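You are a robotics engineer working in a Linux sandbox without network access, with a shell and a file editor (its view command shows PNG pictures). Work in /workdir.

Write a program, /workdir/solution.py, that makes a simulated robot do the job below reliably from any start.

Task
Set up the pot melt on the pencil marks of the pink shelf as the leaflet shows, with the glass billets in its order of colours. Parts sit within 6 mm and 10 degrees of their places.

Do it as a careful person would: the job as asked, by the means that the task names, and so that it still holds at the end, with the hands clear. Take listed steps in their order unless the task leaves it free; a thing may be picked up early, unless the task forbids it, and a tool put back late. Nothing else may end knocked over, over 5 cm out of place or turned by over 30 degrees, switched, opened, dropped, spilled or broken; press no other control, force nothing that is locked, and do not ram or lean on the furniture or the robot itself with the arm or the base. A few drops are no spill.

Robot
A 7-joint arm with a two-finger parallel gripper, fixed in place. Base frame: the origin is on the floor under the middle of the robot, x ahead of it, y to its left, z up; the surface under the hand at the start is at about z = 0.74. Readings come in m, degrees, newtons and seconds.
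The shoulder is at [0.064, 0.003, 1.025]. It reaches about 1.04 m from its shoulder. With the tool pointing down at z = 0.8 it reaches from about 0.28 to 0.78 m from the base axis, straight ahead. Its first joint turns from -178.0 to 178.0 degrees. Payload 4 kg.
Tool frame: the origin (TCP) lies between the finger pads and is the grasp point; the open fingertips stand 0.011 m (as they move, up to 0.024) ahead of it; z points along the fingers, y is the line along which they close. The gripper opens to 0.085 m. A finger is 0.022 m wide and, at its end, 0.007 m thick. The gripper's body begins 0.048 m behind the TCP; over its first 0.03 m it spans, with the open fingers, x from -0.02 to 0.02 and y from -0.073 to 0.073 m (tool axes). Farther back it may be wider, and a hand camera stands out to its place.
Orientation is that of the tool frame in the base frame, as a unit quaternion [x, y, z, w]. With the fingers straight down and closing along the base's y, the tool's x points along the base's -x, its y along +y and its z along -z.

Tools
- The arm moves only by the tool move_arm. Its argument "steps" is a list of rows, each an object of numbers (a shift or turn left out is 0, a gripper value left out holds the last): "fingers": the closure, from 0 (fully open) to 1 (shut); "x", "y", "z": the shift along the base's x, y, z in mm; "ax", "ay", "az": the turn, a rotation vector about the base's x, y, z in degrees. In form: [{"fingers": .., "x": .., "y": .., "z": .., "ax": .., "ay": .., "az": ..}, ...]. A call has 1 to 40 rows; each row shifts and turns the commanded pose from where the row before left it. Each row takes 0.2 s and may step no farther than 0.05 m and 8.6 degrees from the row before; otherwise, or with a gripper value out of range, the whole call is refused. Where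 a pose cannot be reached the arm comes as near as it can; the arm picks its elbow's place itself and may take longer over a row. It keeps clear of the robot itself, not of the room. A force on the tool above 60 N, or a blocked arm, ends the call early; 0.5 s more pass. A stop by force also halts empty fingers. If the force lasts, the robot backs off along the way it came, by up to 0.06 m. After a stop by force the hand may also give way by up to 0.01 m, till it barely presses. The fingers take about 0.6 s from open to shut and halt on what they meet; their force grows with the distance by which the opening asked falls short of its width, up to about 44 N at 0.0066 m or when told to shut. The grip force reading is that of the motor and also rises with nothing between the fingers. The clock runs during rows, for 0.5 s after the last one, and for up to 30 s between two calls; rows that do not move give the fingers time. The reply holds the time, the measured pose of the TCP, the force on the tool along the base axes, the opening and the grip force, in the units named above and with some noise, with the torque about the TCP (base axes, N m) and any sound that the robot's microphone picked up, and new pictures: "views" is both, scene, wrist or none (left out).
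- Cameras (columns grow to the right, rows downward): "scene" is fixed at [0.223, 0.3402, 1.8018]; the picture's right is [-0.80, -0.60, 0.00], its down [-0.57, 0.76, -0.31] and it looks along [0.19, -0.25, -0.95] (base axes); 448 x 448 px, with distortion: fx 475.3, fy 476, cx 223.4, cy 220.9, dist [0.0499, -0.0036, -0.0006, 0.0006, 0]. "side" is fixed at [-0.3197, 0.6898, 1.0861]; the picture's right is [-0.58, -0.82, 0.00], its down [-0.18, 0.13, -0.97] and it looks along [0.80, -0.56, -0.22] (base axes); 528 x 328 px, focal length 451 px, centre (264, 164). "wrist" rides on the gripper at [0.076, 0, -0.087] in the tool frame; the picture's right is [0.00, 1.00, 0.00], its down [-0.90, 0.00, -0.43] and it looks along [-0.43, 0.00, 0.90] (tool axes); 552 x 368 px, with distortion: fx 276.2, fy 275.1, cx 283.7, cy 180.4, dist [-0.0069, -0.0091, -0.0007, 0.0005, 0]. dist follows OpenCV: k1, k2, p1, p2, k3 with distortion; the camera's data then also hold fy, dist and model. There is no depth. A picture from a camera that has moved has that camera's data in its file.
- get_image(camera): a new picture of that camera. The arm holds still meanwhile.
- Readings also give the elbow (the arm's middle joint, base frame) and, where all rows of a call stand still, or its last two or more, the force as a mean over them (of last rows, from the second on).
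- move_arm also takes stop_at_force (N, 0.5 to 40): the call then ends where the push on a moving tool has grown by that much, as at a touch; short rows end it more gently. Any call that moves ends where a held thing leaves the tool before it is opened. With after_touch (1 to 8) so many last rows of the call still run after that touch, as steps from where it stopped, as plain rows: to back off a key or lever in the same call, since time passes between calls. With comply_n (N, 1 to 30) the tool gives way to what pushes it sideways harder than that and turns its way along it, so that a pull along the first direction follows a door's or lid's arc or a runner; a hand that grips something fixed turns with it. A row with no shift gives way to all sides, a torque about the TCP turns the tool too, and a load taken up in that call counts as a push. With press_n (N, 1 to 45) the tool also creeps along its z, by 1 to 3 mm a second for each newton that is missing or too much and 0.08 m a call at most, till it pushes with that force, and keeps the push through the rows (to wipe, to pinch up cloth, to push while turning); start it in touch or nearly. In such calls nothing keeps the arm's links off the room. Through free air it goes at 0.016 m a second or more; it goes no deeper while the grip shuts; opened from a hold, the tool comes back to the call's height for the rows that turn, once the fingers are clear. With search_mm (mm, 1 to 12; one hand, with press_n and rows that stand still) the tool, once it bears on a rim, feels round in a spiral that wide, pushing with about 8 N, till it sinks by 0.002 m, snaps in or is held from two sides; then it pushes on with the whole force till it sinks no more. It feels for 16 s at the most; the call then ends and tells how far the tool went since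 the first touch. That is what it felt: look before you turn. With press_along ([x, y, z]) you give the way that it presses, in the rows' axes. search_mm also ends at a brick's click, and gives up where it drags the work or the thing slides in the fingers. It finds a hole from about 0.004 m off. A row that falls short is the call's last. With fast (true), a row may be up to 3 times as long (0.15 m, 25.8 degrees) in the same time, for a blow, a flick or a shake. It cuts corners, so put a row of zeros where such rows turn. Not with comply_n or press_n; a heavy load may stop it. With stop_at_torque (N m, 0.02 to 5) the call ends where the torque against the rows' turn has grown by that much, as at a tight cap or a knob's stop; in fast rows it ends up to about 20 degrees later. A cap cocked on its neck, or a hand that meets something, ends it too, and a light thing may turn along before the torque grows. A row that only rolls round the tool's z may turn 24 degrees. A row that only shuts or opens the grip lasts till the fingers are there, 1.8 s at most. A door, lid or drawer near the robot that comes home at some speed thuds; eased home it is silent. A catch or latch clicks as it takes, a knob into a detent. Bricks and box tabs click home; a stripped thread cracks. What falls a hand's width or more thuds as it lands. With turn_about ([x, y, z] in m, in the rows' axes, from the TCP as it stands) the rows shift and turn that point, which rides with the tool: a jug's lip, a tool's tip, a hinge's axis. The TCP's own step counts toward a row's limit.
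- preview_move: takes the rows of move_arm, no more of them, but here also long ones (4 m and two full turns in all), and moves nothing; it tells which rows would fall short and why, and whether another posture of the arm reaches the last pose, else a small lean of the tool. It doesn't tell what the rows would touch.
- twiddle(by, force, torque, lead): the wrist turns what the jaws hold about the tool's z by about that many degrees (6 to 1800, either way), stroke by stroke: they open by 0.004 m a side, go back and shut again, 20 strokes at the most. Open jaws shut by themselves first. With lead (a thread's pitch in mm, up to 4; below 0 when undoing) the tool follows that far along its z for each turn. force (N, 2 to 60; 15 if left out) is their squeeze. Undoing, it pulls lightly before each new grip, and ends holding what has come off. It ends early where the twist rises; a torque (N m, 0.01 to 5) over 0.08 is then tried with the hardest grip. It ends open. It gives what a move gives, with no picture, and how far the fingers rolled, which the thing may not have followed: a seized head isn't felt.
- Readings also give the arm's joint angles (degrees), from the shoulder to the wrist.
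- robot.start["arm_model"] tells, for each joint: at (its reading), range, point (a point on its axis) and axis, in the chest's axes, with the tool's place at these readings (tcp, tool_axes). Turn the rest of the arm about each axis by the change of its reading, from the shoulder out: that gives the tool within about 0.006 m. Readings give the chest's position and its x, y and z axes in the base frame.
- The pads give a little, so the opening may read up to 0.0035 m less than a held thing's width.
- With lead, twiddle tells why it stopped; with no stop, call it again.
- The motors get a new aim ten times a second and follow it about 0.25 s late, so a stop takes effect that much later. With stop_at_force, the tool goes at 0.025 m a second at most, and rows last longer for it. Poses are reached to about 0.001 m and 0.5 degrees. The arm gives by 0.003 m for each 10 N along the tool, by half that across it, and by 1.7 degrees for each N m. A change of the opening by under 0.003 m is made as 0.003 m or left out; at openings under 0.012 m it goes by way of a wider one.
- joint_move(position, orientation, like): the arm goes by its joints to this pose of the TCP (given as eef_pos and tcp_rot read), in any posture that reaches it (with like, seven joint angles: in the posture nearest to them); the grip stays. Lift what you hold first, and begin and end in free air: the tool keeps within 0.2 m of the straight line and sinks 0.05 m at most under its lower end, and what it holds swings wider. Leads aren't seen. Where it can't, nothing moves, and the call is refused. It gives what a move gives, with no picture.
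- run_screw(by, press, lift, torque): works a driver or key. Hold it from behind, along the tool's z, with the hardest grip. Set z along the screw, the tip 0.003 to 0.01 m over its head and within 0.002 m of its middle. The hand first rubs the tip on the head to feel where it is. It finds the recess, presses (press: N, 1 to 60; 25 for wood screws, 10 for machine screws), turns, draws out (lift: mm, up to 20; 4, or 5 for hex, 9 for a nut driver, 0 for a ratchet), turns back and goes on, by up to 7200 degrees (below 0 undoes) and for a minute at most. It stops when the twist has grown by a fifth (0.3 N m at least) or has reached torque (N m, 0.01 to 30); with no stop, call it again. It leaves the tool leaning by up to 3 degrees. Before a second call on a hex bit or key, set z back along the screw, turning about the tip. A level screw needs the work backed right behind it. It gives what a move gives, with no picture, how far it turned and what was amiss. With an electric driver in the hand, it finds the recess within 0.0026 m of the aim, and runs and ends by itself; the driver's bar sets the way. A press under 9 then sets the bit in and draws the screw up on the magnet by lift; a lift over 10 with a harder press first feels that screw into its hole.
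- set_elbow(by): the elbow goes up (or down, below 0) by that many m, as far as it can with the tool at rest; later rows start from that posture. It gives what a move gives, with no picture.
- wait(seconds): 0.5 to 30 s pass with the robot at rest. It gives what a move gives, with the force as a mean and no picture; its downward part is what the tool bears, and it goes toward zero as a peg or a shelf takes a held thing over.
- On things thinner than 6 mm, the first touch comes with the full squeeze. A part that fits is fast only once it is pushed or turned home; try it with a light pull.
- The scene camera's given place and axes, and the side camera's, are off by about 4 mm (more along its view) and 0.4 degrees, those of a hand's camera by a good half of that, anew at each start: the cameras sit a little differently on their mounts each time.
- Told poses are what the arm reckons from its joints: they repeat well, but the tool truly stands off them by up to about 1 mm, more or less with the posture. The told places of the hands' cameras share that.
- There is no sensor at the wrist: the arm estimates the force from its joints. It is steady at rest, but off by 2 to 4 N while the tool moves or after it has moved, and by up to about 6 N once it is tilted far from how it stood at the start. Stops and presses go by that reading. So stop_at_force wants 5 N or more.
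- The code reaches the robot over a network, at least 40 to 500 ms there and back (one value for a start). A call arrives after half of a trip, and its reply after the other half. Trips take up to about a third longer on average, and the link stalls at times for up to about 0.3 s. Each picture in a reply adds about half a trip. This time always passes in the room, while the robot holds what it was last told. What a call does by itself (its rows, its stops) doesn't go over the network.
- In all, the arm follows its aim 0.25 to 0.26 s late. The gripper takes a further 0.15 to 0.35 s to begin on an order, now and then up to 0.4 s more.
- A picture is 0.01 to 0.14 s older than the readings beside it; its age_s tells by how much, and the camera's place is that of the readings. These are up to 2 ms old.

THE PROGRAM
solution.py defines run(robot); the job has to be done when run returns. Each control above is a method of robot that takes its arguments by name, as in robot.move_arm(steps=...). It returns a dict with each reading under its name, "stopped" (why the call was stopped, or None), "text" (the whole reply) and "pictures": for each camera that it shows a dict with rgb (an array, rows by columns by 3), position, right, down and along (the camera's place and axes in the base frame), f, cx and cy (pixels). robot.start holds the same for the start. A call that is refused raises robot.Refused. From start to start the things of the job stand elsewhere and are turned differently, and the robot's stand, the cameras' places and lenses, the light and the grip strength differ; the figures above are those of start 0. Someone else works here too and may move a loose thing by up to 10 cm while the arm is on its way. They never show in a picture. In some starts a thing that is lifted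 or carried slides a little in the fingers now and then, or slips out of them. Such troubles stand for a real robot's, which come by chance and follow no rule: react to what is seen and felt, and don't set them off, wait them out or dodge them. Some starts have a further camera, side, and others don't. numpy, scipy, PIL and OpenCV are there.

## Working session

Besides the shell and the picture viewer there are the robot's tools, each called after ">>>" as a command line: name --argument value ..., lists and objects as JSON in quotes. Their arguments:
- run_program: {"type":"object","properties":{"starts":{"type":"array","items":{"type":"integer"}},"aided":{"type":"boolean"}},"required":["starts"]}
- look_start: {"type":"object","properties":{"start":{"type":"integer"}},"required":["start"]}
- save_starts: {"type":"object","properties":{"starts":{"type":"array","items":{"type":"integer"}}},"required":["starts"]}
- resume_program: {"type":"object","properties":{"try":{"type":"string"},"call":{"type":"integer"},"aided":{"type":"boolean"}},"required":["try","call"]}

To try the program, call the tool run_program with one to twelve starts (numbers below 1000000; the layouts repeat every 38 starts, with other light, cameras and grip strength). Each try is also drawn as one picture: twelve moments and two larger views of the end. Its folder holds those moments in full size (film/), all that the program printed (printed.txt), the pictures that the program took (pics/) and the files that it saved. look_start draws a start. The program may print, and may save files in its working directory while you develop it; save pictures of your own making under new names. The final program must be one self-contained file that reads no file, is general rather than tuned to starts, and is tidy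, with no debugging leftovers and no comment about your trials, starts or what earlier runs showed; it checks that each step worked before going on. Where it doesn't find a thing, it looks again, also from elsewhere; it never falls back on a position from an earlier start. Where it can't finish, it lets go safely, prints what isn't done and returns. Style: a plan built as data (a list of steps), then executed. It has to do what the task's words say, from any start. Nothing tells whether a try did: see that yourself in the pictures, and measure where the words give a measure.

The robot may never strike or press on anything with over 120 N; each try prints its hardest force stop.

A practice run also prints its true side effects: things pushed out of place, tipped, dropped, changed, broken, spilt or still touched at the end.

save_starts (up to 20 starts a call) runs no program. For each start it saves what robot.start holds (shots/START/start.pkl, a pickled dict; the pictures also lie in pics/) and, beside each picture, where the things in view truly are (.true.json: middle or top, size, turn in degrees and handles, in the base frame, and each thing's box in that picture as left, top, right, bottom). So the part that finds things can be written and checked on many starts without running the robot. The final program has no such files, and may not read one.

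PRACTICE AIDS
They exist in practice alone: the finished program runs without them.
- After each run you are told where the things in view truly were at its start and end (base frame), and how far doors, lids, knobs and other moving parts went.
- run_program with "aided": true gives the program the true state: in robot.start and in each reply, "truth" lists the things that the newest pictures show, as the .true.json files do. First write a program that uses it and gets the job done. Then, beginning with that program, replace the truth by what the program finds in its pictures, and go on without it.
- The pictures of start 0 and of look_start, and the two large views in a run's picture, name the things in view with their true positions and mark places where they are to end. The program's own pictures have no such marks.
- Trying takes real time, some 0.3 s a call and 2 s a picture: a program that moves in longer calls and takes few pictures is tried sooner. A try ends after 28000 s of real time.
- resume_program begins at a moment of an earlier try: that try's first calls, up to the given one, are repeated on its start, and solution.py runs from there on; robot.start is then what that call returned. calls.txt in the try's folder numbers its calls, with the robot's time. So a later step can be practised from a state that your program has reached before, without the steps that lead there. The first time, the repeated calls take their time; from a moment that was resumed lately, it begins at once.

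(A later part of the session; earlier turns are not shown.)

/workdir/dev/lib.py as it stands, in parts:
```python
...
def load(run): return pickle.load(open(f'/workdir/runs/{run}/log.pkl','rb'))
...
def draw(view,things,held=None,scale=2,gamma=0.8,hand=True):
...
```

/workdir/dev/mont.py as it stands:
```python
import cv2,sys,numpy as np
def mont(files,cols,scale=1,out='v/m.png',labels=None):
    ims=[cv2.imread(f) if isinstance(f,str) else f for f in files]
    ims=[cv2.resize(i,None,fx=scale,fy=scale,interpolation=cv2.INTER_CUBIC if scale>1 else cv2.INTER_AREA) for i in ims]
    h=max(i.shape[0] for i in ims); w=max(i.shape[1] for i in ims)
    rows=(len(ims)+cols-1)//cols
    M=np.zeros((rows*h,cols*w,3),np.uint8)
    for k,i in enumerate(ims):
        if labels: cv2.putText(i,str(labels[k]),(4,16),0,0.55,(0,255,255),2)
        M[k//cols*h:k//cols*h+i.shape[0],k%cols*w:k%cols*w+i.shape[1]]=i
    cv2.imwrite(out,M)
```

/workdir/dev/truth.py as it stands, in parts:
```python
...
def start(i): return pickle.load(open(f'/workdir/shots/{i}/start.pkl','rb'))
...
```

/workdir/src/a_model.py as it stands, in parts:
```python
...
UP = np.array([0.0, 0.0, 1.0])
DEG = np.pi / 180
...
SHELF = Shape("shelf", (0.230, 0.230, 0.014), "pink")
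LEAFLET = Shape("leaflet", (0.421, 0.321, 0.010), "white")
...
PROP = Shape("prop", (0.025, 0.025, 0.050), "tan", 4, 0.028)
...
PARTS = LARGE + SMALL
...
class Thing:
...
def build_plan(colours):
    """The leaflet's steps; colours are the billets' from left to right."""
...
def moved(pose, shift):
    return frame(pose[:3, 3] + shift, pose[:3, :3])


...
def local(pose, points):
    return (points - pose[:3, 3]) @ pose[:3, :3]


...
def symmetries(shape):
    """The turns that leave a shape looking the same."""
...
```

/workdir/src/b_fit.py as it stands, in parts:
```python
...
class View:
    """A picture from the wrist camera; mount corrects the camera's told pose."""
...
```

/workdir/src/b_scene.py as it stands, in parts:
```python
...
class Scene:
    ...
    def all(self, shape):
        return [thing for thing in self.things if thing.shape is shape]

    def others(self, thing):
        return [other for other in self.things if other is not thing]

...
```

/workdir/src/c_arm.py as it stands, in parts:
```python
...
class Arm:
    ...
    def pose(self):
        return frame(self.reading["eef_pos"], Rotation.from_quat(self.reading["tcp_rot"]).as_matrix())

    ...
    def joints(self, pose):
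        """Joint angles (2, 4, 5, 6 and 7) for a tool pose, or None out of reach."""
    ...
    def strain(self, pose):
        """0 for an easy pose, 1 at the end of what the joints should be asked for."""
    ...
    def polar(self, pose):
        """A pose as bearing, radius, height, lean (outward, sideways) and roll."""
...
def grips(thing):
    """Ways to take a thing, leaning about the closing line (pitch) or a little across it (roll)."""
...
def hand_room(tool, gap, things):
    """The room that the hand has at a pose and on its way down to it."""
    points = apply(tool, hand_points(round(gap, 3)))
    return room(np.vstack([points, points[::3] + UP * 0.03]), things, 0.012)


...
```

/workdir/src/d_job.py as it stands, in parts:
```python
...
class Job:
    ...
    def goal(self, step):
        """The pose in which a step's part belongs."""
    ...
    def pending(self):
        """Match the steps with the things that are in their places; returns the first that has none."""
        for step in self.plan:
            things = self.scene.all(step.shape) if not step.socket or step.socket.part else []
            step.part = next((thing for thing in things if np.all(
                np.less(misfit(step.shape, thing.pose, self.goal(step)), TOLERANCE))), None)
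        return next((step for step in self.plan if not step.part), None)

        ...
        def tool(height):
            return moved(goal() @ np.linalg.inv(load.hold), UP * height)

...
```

>>> run_program --starts '[100,101,102,103]' --aided true

```text
start 100: the program ran to its end; ended at 545 s after 341 calls; force stops 0; side effects: none; picture: runs/009_start100/film.png
truly, at the start (base frame, m): marked melt shelf middle [0.478, 0.366, 0.747], turned 43.0 degrees; steel melt ring middle [0.172, 0.52, 0.752], turned 127.0 degrees; fibre liner middle [0.522, 0.106, 0.759], turned 125.0 degrees; square shelf prop middle [0.244, 0.765, 0.765], turned 11.0 degrees; square shelf prop middle [0.253, 0.372, 0.765], turned -146.0 degrees; square shelf prop middle [0.63, 0.299, 0.765], turned -4.0 degrees; square shelf prop middle [0.766, 0.099, 0.765], turned 131.0 degrees; bridge bar middle [0.312, 0.542, 0.746], turned 50.0 degrees; bridge bar middle [0.379, 0.605, 0.746], turned 53.0 degrees; four-well crucible middle [0.652, 0.209, 0.755], turned 46.0 degrees; teal glass billet middle [0.736, 0.318, 0.764], turned 25.0 degrees; white glass billet middle [0.736, 0.196, 0.764], turned 127.0 degrees; red glass billet middle [0.614, 0.049, 0.764], turned -78.0 degrees; yellow glass billet middle [0.647, 0.122, 0.764], turned -131.0 degrees; pot melt leaflet middle [0.632, 0.631, 0.873], turned -33.0 degrees
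truly, at the end (base frame, m): marked melt shelf middle [0.478, 0.366, 0.747], turned 43.0 degrees; steel melt ring middle [0.478, 0.366, 0.766], turned 171.0 degrees; fibre liner middle [0.479, 0.367, 0.773], turned 47.0 degrees; square shelf prop middle [0.469, 0.465, 0.779], turned 43.0 degrees; square shelf prop middle [0.383, 0.381, 0.779], turned 43.0 degrees; square shelf prop middle [0.488, 0.267, 0.779], turned -137.0 degrees; square shelf prop middle [0.577, 0.35, 0.779], turned 132.0 degrees; bridge bar middle [0.438, 0.322, 0.81], turned -137.0 degrees; bridge bar middle [0.525, 0.406, 0.81], turned -138.0 degrees; four-well crucible middle [0.479, 0.366, 0.831], turned 43.0 degrees; teal glass billet middle [0.448, 0.337, 0.847], turned 43.0 degrees; white glass billet middle [0.468, 0.355, 0.847], turned -138.0 degrees; red glass billet middle [0.489, 0.375, 0.847], turned -137.0 degrees; yellow glass billet middle [0.511, 0.393, 0.847], turned 43.0 degrees; pot melt leaflet middle [0.632, 0.631, 0.873], turned -33.0 degrees
 0.1, 0.0] tilt 0
[457]    inhand [-0.2, 0.3, 1.3] [-0.4, -0.1, 0.1] err [-0.5, -0.3, -1.3] tilt 0
[467]    down [0.3, -0.6, -1.4] [-0.3, -1.9, 5.4] None
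[470]    result red billet in its well [0.3, 0.1, 0.0] 0.3 err [0.0, -0.5, 0.0] tilt 0
[470] pick white billet cost 0.4 gap 0.036 lean [2.0, -5.0, -69.0] pic 64
[484]    gripped 0.0181 err [-0.5, 0.2, 0.0] tilt 0
[492]    inhand [-0.1, 0.3, 0.3] [-0.4, -0.1, 0.1] err [-0.2, 0.5, -0.1] tilt 0
[504]    down [-0.2, -0.4, -0.1] [-0.6, 0.3, 1.6] stop
[507]    result white billet in its well [0.3, -0.2, 0.0] 0.3 err [0.2, 0.1, -0.0] tilt 0
[507] pick teal billet cost 0.8 gap 0.036 lean [10.0, -0.0, -0.0] pic 68
[520]    gripped 0.0181 err [-1.7, -0.1, 0.0] tilt 0
[524]    inhand [-0.3, -0.0, 0.7] [0.1, -0.5, 0.0] err [-1.3, -0.4, -1.1] tilt 0
[534]    down [-0.6, -0.4, -0.6] [1.3, -0.1, 1.5] stop
[537]    result teal billet in its well [0.8, 0.3, -0.0] 0.4 err [-0.2, -0.4, -0.0] tilt 0
[537] inspect pic 72
RESULT undone []
cpu 23 pics 74

start 101: the program ran to its end; ended at 486 s after 306 calls; force stops 0; side effects: none; picture: runs/009_start101/film.png
truly, at the start (base frame, m): marked melt shelf middle [0.37, -0.074, 0.747], turned -93.0 degrees; steel melt ring middle [0.356, 0.206, 0.752], turned -32.0 degrees; fibre liner middle [0.309, -0.279, 0.759], turned -90.0 degrees; square shelf prop middle [0.416, 0.337, 0.765], turned 44.0 degrees; square shelf prop middle [0.612, 0.257, 0.765], turned 67.0 degrees; square shelf prop middle [0.398, -0.443, 0.765], turned 99.0 degrees; square shelf prop middle [0.523, -0.261, 0.765], turned -35.0 degrees; bridge bar middle [0.558, 0.142, 0.746], turned -55.0 degrees; bridge bar middle [0.609, 0.356, 0.746], turned -95.0 degrees; four-well crucible middle [0.507, -0.528, 0.755], turned -176.0 degrees; teal glass billet middle [0.383, -0.398, 0.764], turned -96.0 degrees; white glass billet middle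 [0.487, -0.363, 0.764], turned -125.0 degrees; red glass billet middle [0.596, -0.368, 0.764], turned -3.0 degrees; yellow glass billet middle [0.606, 0.041, 0.764], turned -43.0 degrees
truly, at the end (base frame, m): marked melt shelf middle [0.37, -0.074, 0.747], turned -93.0 degrees; steel melt ring middle [0.37, -0.073, 0.766], turned -52.0 degrees; fibre liner middle [0.37, -0.073, 0.773], turned -90.0 degrees; square shelf prop middle [0.446, -0.138, 0.779], turned -93.0 degrees; square shelf prop middle [0.453, -0.017, 0.779], turned 87.0 degrees; square shelf prop middle [0.291, -0.13, 0.779], turned 177.0 degrees; square shelf prop middle [0.296, -0.01, 0.779], turned -3.0 degrees; bridge bar middle [0.373, -0.014, 0.81], turned -93.0 degrees; bridge bar middle [0.368, -0.135, 0.81], turned -93.0 degrees; four-well crucible middle [0.37, -0.075, 0.831], turned 87.0 degrees; teal glass billet middle [0.372, -0.034, 0.847], turned 177.0 degrees; white glass billet middle [0.372, -0.062, 0.847], turned -94.0 degrees; red glass billet middle [0.37, -0.089, 0.847], turned -93.0 degrees; yellow glass billet middle [0.368, -0.117, 0.847], turned -3.0 degrees; pot melt leaflet middle [0.776, -0.057, 0.873], turned -84.0 degrees
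18 err [0.3, 0.7, 0.0] tilt 0
[402]    inhand [-0.2, 0.3, 0.6] [-0.6, -0.2, 0.1] err [-1.0, 1.3, -0.6] tilt 0
[412]    down [-0.2, 0.1, -1.1] [-0.2, -0.8, 2.2] stop
[415]    result red billet in its well [0.2, -0.3, -0.0] 2.2 err [-0.9, 1.2, -0.0] tilt 0
[415] pick white billet cost 0.0 gap 0.036 lean [0.0, 0.0, 95.0] pic 60
[431]    gripped 0.018 err [1.1, 1.1, 0.0] tilt 0
[434]    inhand [-0.0, 0.1, -0.6] [-0.1, -0.0, 0.1] err [0.2, 0.5, 0.6] tilt 1
[445]    down [0.9, -0.1, 0.3] [0.4, -0.8, 2.5] stop
[448]    result white billet in its well [0.9, -0.3, 0.0] 0.8 err [-0.6, 0.7, 0.0] tilt 0
[448] pick teal billet cost 0.0 gap 0.036 lean [0.0, 0.0, 48.0] pic 64
[461]    gripped 0.018 err [-1.1, 0.6, 0.0] tilt 0
[467]    inhand [-0.2, 0.2, 1.8] [-0.3, -0.4, 0.0] err [-0.2, 2.3, -2.4] tilt 0
[477]    down [0.0, -0.1, -2.0] [2.4, -1.4, 2.4] stop
[480]    result teal billet in its well [-0.5, -0.6, 0.0] 0.7 err [-0.9, 1.8, 0.0] tilt 0
[480] inspect pic 68
RESULT undone []
cpu 21 pics 70

start 102: the program ran to its end; ended at 424 s after 297 calls; force stops 0; side effects: none; picture: runs/009_start102/film.png
truly, at the start (base frame, m): marked melt shelf middle [0.476, 0.004, 0.747], turned -87.0 degrees; steel melt ring middle [0.352, 0.226, 0.752], turned -5.0 degrees; fibre liner middle [0.408, -0.42, 0.759], turned -174.0 degrees; square shelf prop middle [0.294, 0.016, 0.765], turned 112.0 degrees; square shelf prop middle [0.463, 0.216, 0.765], turned 64.0 degrees; square shelf prop middle [0.451, -0.191, 0.765], turned 50.0 degrees; square shelf prop middle [0.668, -0.378, 0.765], turned -116.0 degrees; bridge bar middle [0.43, 0.442, 0.746], turned -52.0 degrees; bridge bar middle [0.561, 0.262, 0.746], turned 15.0 degrees; four-well crucible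 middle [0.629, -0.217, 0.755], turned -84.0 degrees; teal glass billet middle [0.311, -0.119, 0.764], turned 33.0 degrees; white glass billet middle [0.267, -0.075, 0.764], turned 31.0 degrees; red glass billet middle [0.555, -0.347, 0.764], turned -12.0 degrees; yellow glass billet middle [0.504, -0.363, 0.764], turned -78.0 degrees; pot melt leaflet middle [0.757, 0.088, 0.873], turned -89.0 degrees
truly, at the end (base frame, m): marked melt shelf middle [0.476, 0.004, 0.747], turned -87.0 degrees; steel melt ring middle [0.476, 0.003, 0.766], turned -90.0 degrees; fibre liner middle [0.476, 0.002, 0.773], turned -52.0 degrees; square shelf prop middle [0.394, 0.06, 0.779], turned -177.0 degrees; square shelf prop middle [0.553, 0.069, 0.779], turned 93.0 degrees; square shelf prop middle [0.403, -0.061, 0.779], turned 93.0 degrees; square shelf prop middle [0.559, -0.051, 0.779], turned -87.0 degrees; bridge bar middle [0.48, -0.056, 0.81], turned -87.0 degrees; bridge bar middle [0.472, 0.064, 0.81], turned -86.0 degrees; four-well crucible middle [0.476, 0.003, 0.831], turned -87.0 degrees; teal glass billet middle [0.474, 0.044, 0.847], turned 3.0 degrees; white glass billet middle [0.475, 0.016, 0.847], turned 4.0 degrees; red glass billet middle [0.478, -0.012, 0.847], turned -87.0 degrees; yellow glass billet middle [0.478, -0.038, 0.847], turned 2.0 degrees; pot melt leaflet middle [0.757, 0.088, 0.873], turned -89.0 degrees
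6, -0.1, 0.0] tilt 0
[350]    inhand [-0.3, 0.1, 3.3] [0.0, -0.5, 0.0] err [-0.6, 1.5, -2.9] tilt 0
[361]    down [0.6, 0.4, -3.2] [-0.3, 0.1, 5.2] None
[364]    result red billet in its well [0.8, -1.5, -0.0] 1.1 err [0.2, -0.1, 0.0] tilt 0
[364] pick white billet cost 1.7 gap 0.036 lean [-15.0, 13.0, -40.0] pic 54
[374]    gripped 0.0179 err [-1.5, 0.5, 0.0] tilt 0
[378]    inhand [-0.1, 0.1, 0.8] [-0.2, -0.3, 0.1] err [-0.6, 1.4, -0.8] tilt 0
[387]    down [0.0, 0.8, -0.9] [-0.1, 0.2, 0.6] stop
[389]    result white billet in its well [0.3, 0.3, -0.0] 1.4 err [0.1, 1.2, -0.0] tilt 0
[389] pick teal billet cost 0.8 gap 0.036 lean [-9.0, 5.0, -31.0] pic 58
[402]    gripped 0.0179 err [-0.2, -0.3, 0.0] tilt 0
[405]    inhand [-0.0, 0.3, 7.0] [-0.4, 0.0, 0.1] err [-0.4, 0.6, -7.5] tilt 0
[415]    down [-0.3, -0.6, -5.8] [0.3, 0.7, 1.3] None
[418]    result teal billet in its well [-0.2, -2.1, -0.0] 0.6 err [-0.7, -0.8, -0.1] tilt 0
[418] inspect pic 62
RESULT undone []
cpu 23 pics 64

start 103: the program ran to its end; ended at 319 s after 156 calls; force stops 0; side effects: none; picture: runs/009_start103/film.png
truly, at the start (base frame, m): marked melt shelf middle [0.416, 0.309, 0.747], turned 44.0 degrees; steel melt ring middle [0.115, 0.411, 0.752], turned -119.0 degrees; fibre liner middle [0.484, 0.094, 0.759], turned -39.0 degrees; square shelf prop middle [0.156, 0.592, 0.765], turned -5.0 degrees; square shelf prop middle [0.087, 0.609, 0.765], turned -99.0 degrees; square shelf prop middle [0.604, 0.247, 0.765], turned -87.0 degrees; square shelf prop middle [0.329, 0.138, 0.765], turned 28.0 degrees; bridge bar middle [0.27, 0.526, 0.746], turned 52.0 degrees; bridge bar middle [0.36, 0.711, 0.746], turned 167.0 degrees; four-well crucible middle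 [0.752, 0.22, 0.755], turned -165.0 degrees; teal glass billet middle [0.58, 0.046, 0.764], turned 87.0 degrees; white glass billet middle [0.289, 0.214, 0.764], turned -102.0 degrees; red glass billet middle [0.66, 0.037, 0.764], turned 84.0 degrees; yellow glass billet middle [0.559, -0.062, 0.764], turned 84.0 degrees; pot melt leaflet middle [0.595, 0.523, 0.873], turned -44.0 degrees
truly, at the end (base frame, m): marked melt shelf middle [0.416, 0.309, 0.747], turned 44.0 degrees; steel melt ring middle [0.417, 0.308, 0.766], turned 86.0 degrees; fibre liner middle [0.417, 0.308, 0.773], turned -95.0 degrees; square shelf prop middle [0.32, 0.321, 0.779], turned 135.0 degrees; square shelf prop middle [0.095, 0.558, 0.752], turned -78.0 degrees; square shelf prop middle [0.514, 0.295, 0.779], turned 134.0 degrees; square shelf prop middle [0.429, 0.212, 0.779], turned 45.0 degrees; bridge bar middle [0.27, 0.526, 0.746], turned 52.0 degrees; bridge bar middle [0.36, 0.711, 0.746], turned 167.0 degrees; four-well crucible middle [0.752, 0.22, 0.755], turned -165.0 degrees; teal glass billet middle [0.58, 0.046, 0.764], turned 87.0 degrees; white glass billet middle [0.289, 0.214, 0.764], turned -102.0 degrees; red glass billet middle [0.66, 0.037, 0.764], turned 84.0 degrees; yellow glass billet middle [0.559, -0.062, 0.764], turned 84.0 degrees; pot melt leaflet middle [0.595, 0.523, 0.873], turned -44.0 degrees
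o grip for prop aside
[263]    no grip for prop aside
Setback: the prop cannot be taken
[272] inspect pic 34
[281]    no grip for prop prop on square 4
[281]    no grip for prop aside
[281]    no grip for prop aside
[281]    no grip for prop aside
[281]    no grip for prop aside
Setback: the prop cannot be taken
[290] inspect pic 36
[298]    no grip for prop prop on square 4
[298]    no grip for prop aside
[298]    no grip for prop aside
[298]    no grip for prop aside
[298]    no grip for prop aside
Setback: the prop cannot be taken
[307] inspect pic 38
[315]    no grip for prop prop on square 4
[315]    no grip for prop aside
[315]    no grip for prop aside
[315]    no grip for prop aside
[315]    no grip for prop aside
Setback: the prop cannot be taken
RESULT undone ['prop on square 4', 'bar 1 on its props', 'bar 2 on its props', 'crucible across the bars', 'yellow billet in its well', 'red billet in its well', 'white billet in its well', 'teal billet in its well']
cpu 24 pics 40
```

```bash
cd /workdir && grep -v "no grip" runs/009_start103/printed.txt | cut -c1-200 | head -60; echo; for s in 100 101 102; do echo == $s; grep -E "LOST|found|Setback|mount|inspect" runs/009_start$s/printed.txt | cut -c1-200; done; grep -h inhand runs/009_start102/printed.txt | cut -c1-120; grep -hE "down|inhand|result|pick" runs/009_start100/printed.txt | cut -c1-120 | head -22
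```

```text
[12]   found 1 missing ['leaflet', 'crucible', 'bridge bar', 'fibre liner'] pic 0
[50] mount [4.1, 1.5, -0.1] [-0.1, 0.4, 0.2] err [0.1, -0.4, 0.0] tilt 0
[50]   found 14 missing [] pic 8
[68] ['teal', 'white', 'red', 'yellow']
[68] pick steel ring cost 0.0 gap 0.021 lean [0.0, 0.0, 30.0] pic 10
[85]    gripped 0.0036 err [-0.2, -0.1, 0.5] tilt 0
[94]    inhand [-0.7, 0.1, 0.5] [-0.6, 0.1, -0.4] err [-0.8, 0.4, 0.6] tilt 1
[101]    down [0.4, 0.3, 0.2] [1.2, -1.0, -2.9] stop
[104]    result ring on the circle [0.9, -0.2, -0.1] 0.8 err [0.0, 0.5, 0.4] tilt 0
[104] pick fibre liner cost 0.0 gap 0.022 lean [0.0, 0.0, 92.0] pic 14
[122]    gripped 0.0041 err [-1.1, 0.4, 0.0] tilt 0
[126]    inhand [-0.4, 0.5, -0.6] [0.5, 0.1, -0.3] err [0.0, 0.7, 0.8] tilt 0
[134]    down [0.2, 0.4, 0.6] [0.1, -0.3, 1.0] stop
[138]    result liner in the ring [-0.4, 0.8, -0.1] 0.7 err [-0.7, 0.5, -0.2] tilt 0
[138] pick prop cost 0.4 gap 0.043 lean [-5.0, 0.0, -1.0] pic 18
[152]    gripped 0.0252 err [-0.6, 0.1, 0.0] tilt 0
[154]    inhand [-0.4, 0.2, 0.4] [-0.2, -0.3, 0.1] err [-1.0, -1.3, -0.4] tilt 0
[159]    down [-0.1, -0.4, -0.4] [0.7, -0.4, 1.0] stop
[162]    result prop on square 1 [1.0, 0.6, 0.0] 0.9 err [-0.1, -0.4, 0.0] tilt 0
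[162] pick prop cost 0.0 gap 0.043 lean [0.0, 0.0, 67.0] pic 22
[177]    gripped 0.0252 err [0.3, 0.4, 0.0] tilt 0
[182]    inhand [-0.4, 0.1, 0.1] [-0.3, -0.7, 0.1] err [-0.5, 0.3, -0.1] tilt 0
[190]    down [-0.0, 0.4, 0.1] [1.6, 0.1, 2.3] stop
[194]    result prop on square 2 [0.4, 0.1, 0.0] 0.2 err [-0.1, 0.2, 0.0] tilt 0
[194] pick prop cost 0.0 gap 0.043 lean [0.0, 0.0, 94.0] pic 26
[212]    gripped 0.0252 err [0.0, 0.2, 0.0] tilt 0
[219]    inhand [-0.5, -0.1, 0.5] [0.1, -0.5, -0.1] err [-1.0, 1.1, -0.9] tilt 0
[227]    down [-0.2, -0.1, -0.1] [1.4, 0.0, 0.7] stop
[230]    result prop on square 3 [0.7, -1.1, 0.0] 0.6 err [-0.7, 0.1, 0.0] tilt 0
[230] pick prop cost 0.0 gap 0.043 lean [0.0, 0.0, -6.0] pic 30
Setback: the move was stopped: stopped in row 5: the held thing left the tool; the commanded pose is now the measured one
[247]   LOST prop [87.4, 608.6, 830.0] pic 31 recover err [0.4, -0.4, 65.0] tilt 0
[254] inspect pic 32
[263]   found [('prop', 'err [0.9, -0.1, 0.5] tilt 90')] missing [] pic 33
Setback: the prop cannot be taken
[272] inspect pic 34
Setback: the prop cannot be taken
[290] inspect pic 36
Setback: the prop cannot be taken
[307] inspect pic 38
Setback: the prop cannot be taken
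RESULT undone ['prop on square 4', 'bar 1 on its props', 'bar 2 on its props', 'crucible across the bars', 'yellow billet in its well', 'red billet in its well', 'white billet in its well', 'teal bill
cpu 24 pics 40 
                                                                                                                                                                                                        

== 100
[11]   found 1 missing ['leaflet', 'crucible', 'bridge bar', 'fibre liner'] pic 0
[45] mount [-1.3, 2.4, 4.9] [-0.1, -0.1, 0.2] err [0.1, -0.2, 0.0] tilt 0
[45]   found 14 missing [] pic 8
Setback: the prop would not go into its place
[252] inspect pic 34
[261]   LOST prop [254.0, 371.0, 790.1] pic 35 track err [-7.0, 9.0, 25.1] tilt 0
[261]   found [('prop', 'err [-1.1, -1.1, 0.0] tilt 0')] missing [] pic 35
[537] inspect pic 72
== 101
[19]   found 1 missing ['leaflet', 'crucible', 'bridge bar', 'fibre liner'] pic 2
[55] mount [3.0, 1.2, -2.5] [-0.0, -0.3, -0.0] err [-0.6, 0.6, -0.0] tilt 0
[55]   found 14 missing [] pic 10
[78]   LOST steel ring [355.0, 206.6, 752.5] pic 13 track err [35.0, -51.4, 0.5] tilt 0
Setback: the steel ring or a thing next to it is not where it was
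[93]   found [('steel ring', 'err [-0.6, -0.4, 0.5] tilt 0')] missing [] pic 15
[210]   LOST bridge bar [570.8, 139.1, 735.4] pic 32 track err [12.8, -2.9, -10.6] tilt 0
[210]   found [('bridge bar', 'err [-1.2, 0.2, 0.0] tilt 0')] missing [] pic 32
[480] inspect pic 68
== 102
[12]   found 1 missing ['leaflet', 'crucible', 'bridge bar', 'fibre liner'] pic 0
[44] mount [0.2, 2.2, 1.7] [-0.0, -0.0, -0.1] err [0.1, -0.4, 0.0] tilt 0
[44]   found 14 missing [] pic 8
[418] inspect pic 62
[81]    inhand [-0.2, -0.6, 1.4] [-0.3, -2.4, -0.1] err [0.8, 0.9, -0.5] tilt 1
[105]    inhand [0.5, -0.4, -1.4] [-0.2, 0.1, -0.3] err [0.3, -0.8, 1.7] tilt 0
[130]    inhand [-0.2, 0.2, 0.3] [-0.4, -0.1, 0.1] err [-0.0, -1.5, -0.7] tilt 0
[159]    inhand [-0.3, -0.1, 0.5] [0.1, -0.3, -0.1] err [-2.0, -1.1, -0.7] tilt 0
[186]    inhand [-0.4, 0.1, 0.5] [-0.3, -0.5, 0.1] err [-1.2, -0.8, -0.4] tilt 0
[214]    inhand [-0.5, -0.2, 1.0] [-0.1, -0.4, -0.1] err [-1.5, -0.8, -0.3] tilt 0
[238]    inhand [-0.1, -0.3, 0.2] [-0.2, -0.8, 0.1] err [0.7, -0.6, 0.3] tilt 0
[267]    inhand [-0.1, -0.2, 1.0] [-0.1, -0.8, -0.0] err [-0.8, -0.2, -1.3] tilt 0
[292]    inhand [-0.2, 0.0, 0.1] [0.1, 0.1, -0.4] err [-0.6, 0.1, -0.1] tilt 0
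[320]    inhand [-0.0, 0.1, 0.9] [-0.2, 0.0, 0.0] err [-0.5, -0.9, -1.4] tilt 0
[350]    inhand [-0.3, 0.1, 3.3] [0.0, -0.5, 0.0] err [-0.6, 1.5, -2.9] tilt 0
[378]    inhand [-0.1, 0.1, 0.8] [-0.2, -0.3, 0.1] err [-0.6, 1.4, -0.8] tilt 0
[405]    inhand [-0.0, 0.3, 7.0] [-0.4, 0.0, 0.1] err [-0.4, 0.6, -7.5] tilt 0
[62] pick steel ring cost 0.0 gap 0.021 lean [0.0, 0.0, 19.0] pic 10
[78]    inhand [-1.6, 0.4, 0.3] [-0.2, -0.0, -0.9] err [0.1, -0.9, 0.5] tilt 0
[88]    down [0.3, 0.0, 0.3] [-0.4, 0.1, -0.4] stop
[91]    result ring on the circle [-0.3, 0.1, 0.2] 2.8 err [-0.2, -0.1, 0.7] tilt 0
[91] pick fibre liner cost 0.0 gap 0.022 lean [0.0, 0.0, 65.0] pic 14
[109]    inhand [-0.4, 0.4, -0.4] [0.2, -0.1, -0.2] err [-0.5, -0.1, 0.7] tilt 1
[119]    down [0.4, 0.1, -0.1] [0.2, 0.2, 1.8] stop
[122]    result liner in the ring [0.9, 0.1, -0.1] 3.0 err [-1.0, -0.6, 0.1] tilt 0
[122] pick prop cost 0.0 gap 0.043 lean [0.0, 0.0, 57.0] pic 18
[141]    inhand [-0.5, -0.1, 1.2] [0.2, -0.8, -0.0] err [-1.4, 1.0, -0.9] tilt 0
[149]    down [0.2, 0.1, -1.0] [-1.0, 0.8, 1.9] stop
[152]    result prop on square 1 [0.8, -1.2, -0.0] 0.4 err [-0.4, -0.4, -0.0] tilt 0
[152] pick prop cost 0.4 gap 0.043 lean [4.0, 3.0, 36.0] pic 22
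[169]    inhand [-0.4, 0.1, 0.9] [-0.5, -0.6, 0.0] err [-1.7, -1.0, -0.6] tilt 0
[179]    down [0.1, -0.1, -0.9] [1.1, 1.3, 1.2] stop
[182]    result prop on square 2 [0.6, 0.6, 0.0] 0.8 err [-1.3, -0.3, 0.0] tilt 0
[182] pick prop cost 0.0 gap 0.043 lean [0.0, 0.0, 64.0] pic 26
[199]    inhand [0.2, -0.2, -1.8] [0.5, 0.6, 0.0] err [0.2, -0.5, 21.4] tilt 23
[206]    inhand [0.1, 0.2, 0.1] [-0.1, 0.2, 0.1] err [-0.3, -0.9, 21.5] tilt 23
[212]    inhand [0.1, 0.3, -0.2] [-0.1, 0.1, 0.2] err [-0.0, -1.0, 21.7] tilt 23
[226]    inhand [0.1, 0.1, 0.2] [0.1, 0.6, 0.1] err [-0.8, 0.5, 22.6] tilt 22
[230]    inhand [0.0, 0.0, 0.0] [0.2, 0.2, 0.1] err [-0.2, 0.4, 22.8] tilt 22
```

```bash
cd /workdir/dev && cat >> lib.py <<'EOF'
exec(compile(open('/workdir/src/d_job.py').read(),'d_job','exec'))
BYNAME={s.name:s for s in PARTS+[SHELF,LEAFLET]}
def state(e):
    T=[Thing(BYNAME[n],p) for n,p in e['things']]
    v=View(e['pic'],e['tool'],e['gap'],e['mount'])
    h=None
    if e['held'] is not None: h=T[e['held']]; h.pose=e['tool']@e['hold']
    return v,T,h
class _R: pass
def fake_job(e):
    r=_R(); r.start=pickle.load(open('/workdir/shots/0/start.pkl','rb')); j=Job(r)
    v,T,h=state(e); j.scene.things=T; j.scene.table=e['table']; j.mount=e['mount']
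    j.shelf=j.scene.all(SHELF)[0]; j.right=j.scene.all(LEAFLET)[0].pose[:3,0]; j.plan=build_plan(['teal','white','red','yellow']); j.pending()
    j.spots=[t.pose for t in T if t.shape in PARTS]
    return j,v,h
EOF
cat > t21.py <<'EOF'
from lib import *
ims=[]
for run,ks in (('009_start100',(27,28,31)),('009_start102',(52,56,60))):
    L=load(run)
    for k in ks:
        v,T,h=state(L[k]); ims.append(draw(v,[h] if h else [],h,scale=2,gamma=0.6)[150:650,300:850])
cv2.imwrite('../v/a.png',np.vstack([np.hstack(ims[:3]),np.hstack(ims[3:])]))
j,v,h=fake_job(load('009_start103')[35])
t=[t for t in j.scene.all(PROP) if abs(t.pose[2,2])<0.5][0]; st=j.pending(); goal=j.goal(st); print(t.pose)
from collections import Counter
C=Counter()
for g in grips(t):
    if g.skew: continue
    s=max(j.arm.strain(g.tool),j.arm.strain(moved(g.tool,UP*0.036)))
    rel=np.linalg.inv(t.pose)@g.tool
    E=[(j.arm.strain(goal@q@rel),hand_room(goal@q@rel,0.033,j.scene.others(t))) for q in symmetries(PROP) if (goal@q@rel)[2,2]<-0.6]
    if E and abs(g.cost-3.75)<0.01: print(round(g.cost,2),round(s,2),round(hand_room(g.tool,0.043,j.scene.others(t)),4),np.array(E).round(3).tolist(),j.arm.joints(g.tool)/DEG)
EOF
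python t21.py
```

```text
[[ 1.    0.   -0.01  0.1 ]
 [-0.01  0.   -1.    0.56]
 [ 0.    1.    0.    0.75]
 [ 0.    0.    0.    1.  ]]Traceback (most recent call last):
  File "/workdir/dev/t21.py", line 17, in <module>
    if E and abs(g.cost-3.75)<0.01: print(round(g.cost,2),round(s,2),round(hand_room(g.tool,0.043,j.scene.others(t)),4),np.array(E).round(3).tolist(),j.arm.joints(g.tool)/DEG)
                                                                                                                                                      ~~~~~~~~~~~~~~~~~~~~^~~~
TypeError: unsupported operand type(s) for /: 'NoneType' and 'float'
```

View /workdir/v/a.png

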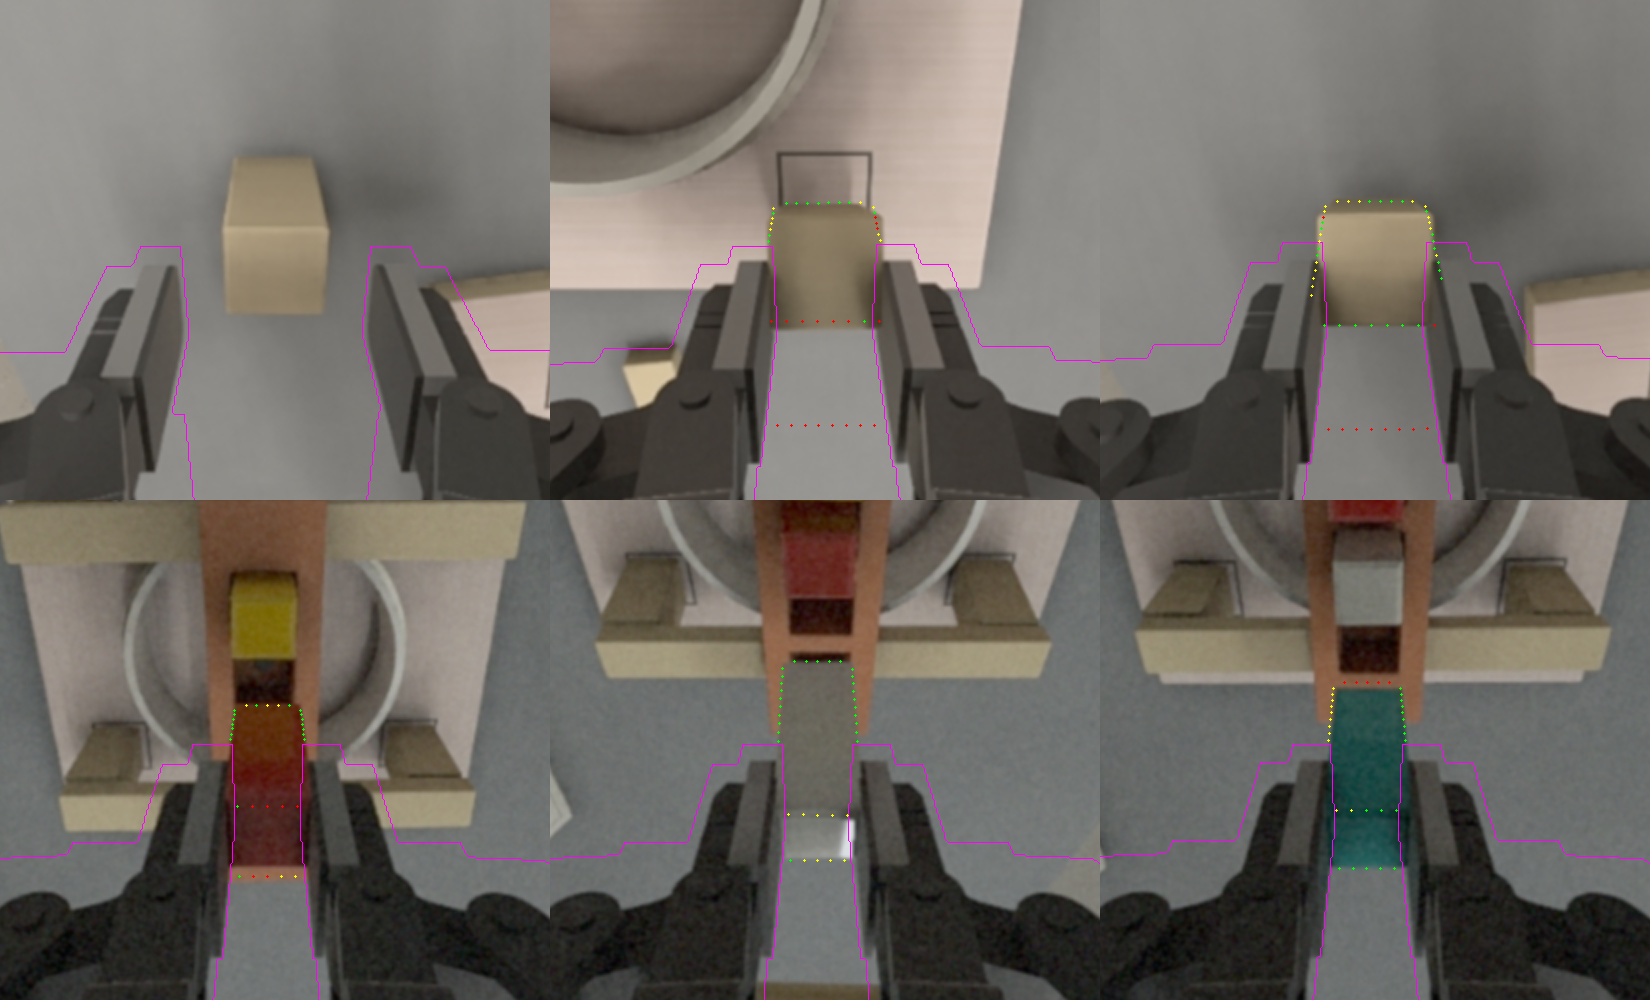

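```bash
cd /workdir/dev && cat > t21.py <<'EOF'
from lib import *
j,v,h=fake_job(load('009_start103')[35])
t=[t for t in j.scene.all(PROP) if abs(t.pose[2,2])<0.5][0]; st=j.pending(); goal=j.goal(st)
for g in grips(t):
    if g.skew: continue
    s=max(j.arm.strain(g.tool),j.arm.strain(moved(g.tool,UP*0.036)))
    rel=np.linalg.inv(t.pose)@g.tool
    E=[(j.arm.strain(goal@q@rel),hand_room(goal@q@rel,0.033,j.scene.others(t))) for q in symmetries(PROP) if (goal@q@rel)[2,2]<-0.6]
    if E and g.cost<4.2 and abs(local(t.pose,g.tool[:3,3])[2])<0.006: print(round(g.cost,2),round(s,2),round(hand_room(g.tool,0.043,j.scene.others(t)),4),np.array(E).round(3).tolist(),np.round(j.arm.polar(g.tool)[3:]/DEG),j.arm.joints(g.tool))
EOF
python t21.py; python - <<'EOF'
import pickle
print(pickle.load(open('/workdir/shots/0/start.pkl','rb'))['arm_model'])
EOF
```

```text
3.94 inf 0.0074 [[0.703, -0.002], [0.703, 0.006], [inf, -0.018], [3.692, -0.002]] [-45.  -2.   3.] None
3.53 inf 0.0075 [[0.753, -0.002], [0.734, 0.006], [inf, -0.041], [3.701, -0.002]] [-40.  -2.   3.] None
3.94 inf 0.0074 [[0.0, -0.002], [0.0, 0.006], [inf, -0.028], [3.692, -0.002]] [ -45.   -2. -177.] None
3.53 inf 0.0075 [[0.0, -0.002], [0.0, 0.006], [inf, -0.041], [3.701, -0.002]] [ -40.   -2. -177.] None
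3.53 3.79 0.0075 [[0.0, -0.002], [0.0, 0.006], [3.701, -0.002], [inf, -0.041]] [40.  2.  3.] [0.81 2.17 3.03 0.54 3.11]
3.94 3.82 0.0074 [[0.0, -0.002], [0.0, 0.006], [3.692, -0.002], [inf, -0.028]] [45.  2.  3.] [0.86 2.23 3.05 0.73 3.13]
3.53 3.79 0.0075 [[0.753, -0.002], [0.734, 0.006], [3.701, -0.002], [inf, -0.041]] [  40.    2. -177.] [ 0.81  2.17  3.03  0.54 -0.03]
3.94 3.82 0.0074 [[0.703, -0.002], [0.703, 0.006], [3.692, -0.002], [inf, -0.018]] [  45.    2. -177.] [ 0.86  2.23  3.05  0.73 -0.01]
4.14 inf 0.0074 [[0.708, -0.002], [0.707, 0.003], [inf, -0.02], [3.695, -0.002]] [-45.  -2.   3.] None
3.72 inf 0.0075 [[0.757, -0.002], [0.738, 0.003], [inf, -0.044], [3.702, -0.002]] [-40.  -2.   3.] None
4.14 inf 0.0074 [[0.0, -0.002], [0.0, 0.003], [inf, -0.03], [3.695, -0.002]] [ -45.   -2. -177.] None
3.72 inf 0.0075 [[0.0, -0.002], [0.0, 0.003], [inf, -0.044], [3.702, -0.002]] [ -40.   -2. -177.] None
3.72 3.79 0.0075 [[0.0, -0.002], [0.0, 0.003], [3.702, -0.002], [inf, -0.044]] [40.  2.  3.] [0.81 2.16 3.03 0.53 3.11]
4.14 3.82 0.0074 [[0.0, -0.002], [0.0, 0.003], [3.695, -0.002], [inf, -0.03]] [45.  2.  3.] [0.86 2.22 3.05 0.72 3.13]
3.72 3.79 0.0075 [[0.757, -0.002], [0.738, 0.003], [3.702, -0.002], [inf, -0.044]] [  40.    2. -177.] [ 0.81  2.16  3.03  0.53 -0.03]
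4.14 3.82 0.0074 [[0.708, -0.002], [0.707, 0.003], [3.695, -0.002], [inf, -0.02]] [  45.    2. -177.] [ 0.86  2.22  3.05  0.72 -0.01]
3.96 inf 0.0075 [[0.762, -0.001], [0.742, -0.001], [inf, -0.001], [3.704, -0.001]] [-40.  -2.   3.] None
3.96 inf 0.0075 [[0.0, -0.001], [0.0, -0.001], [inf, -0.001], [3.704, -0.001]] [ -40.   -2. -177.] None
3.96 3.79 0.0075 [[0.0, -0.001], [0.0, -0.001], [3.704, -0.001], [inf, -0.001]] [40.  2.  3.] [0.82 2.14 3.03 0.52 3.11]
3.96 3.79 0.0075 [[0.762, -0.001], [0.742, -0.001], [3.704, -0.001], [inf, -0.001]] [  40.    2. -177.] [ 0.82  2.14  3.03  0.52 -0.03]
{'at': [128.01, -44.98, 83.59, 94.63, 44.69, 91.16, 134.05], 'range': [[-175.0, 175.0], [-126.0, 126.0], [-175.0, 175.0], [2.0, 145.0], [-175.0, 175.0], [-117.0, 117.0], [-175.0, 175.0]], 'point': [[0.06, 0.0, -0.1284], [0.0642, 0.0033, 0.0], [0.1608, -0.1099, 0.1488], [0.2491, -0.224, 0.3021], [0.391, -0.0715, 0.311], [0.4647, 0.0045, 0.3133], [0.4648, 0.0047, 0.1459]], 'axis': [[0.0, 0.0, 1.0], [-0.7879, -0.6158, 0.0], [-0.4353, 0.557, -0.7073], [-0.5207, 0.4851, 0.7025], [-0.6969, -0.7169, -0.0215], [-0.717, 0.697, -0.0009], [-0.0015, -0.0003, 1.0]], 'slides': [False, False, False, False, False, False, False], 'tcp': [0.4651, 0.0048, 0.0038], 'tool_axes': [[-1.0, 0.0024, -0.0015], [0.0024, 1.0, 0.0003], [0.0015, 0.0003, -1.0]]}
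```

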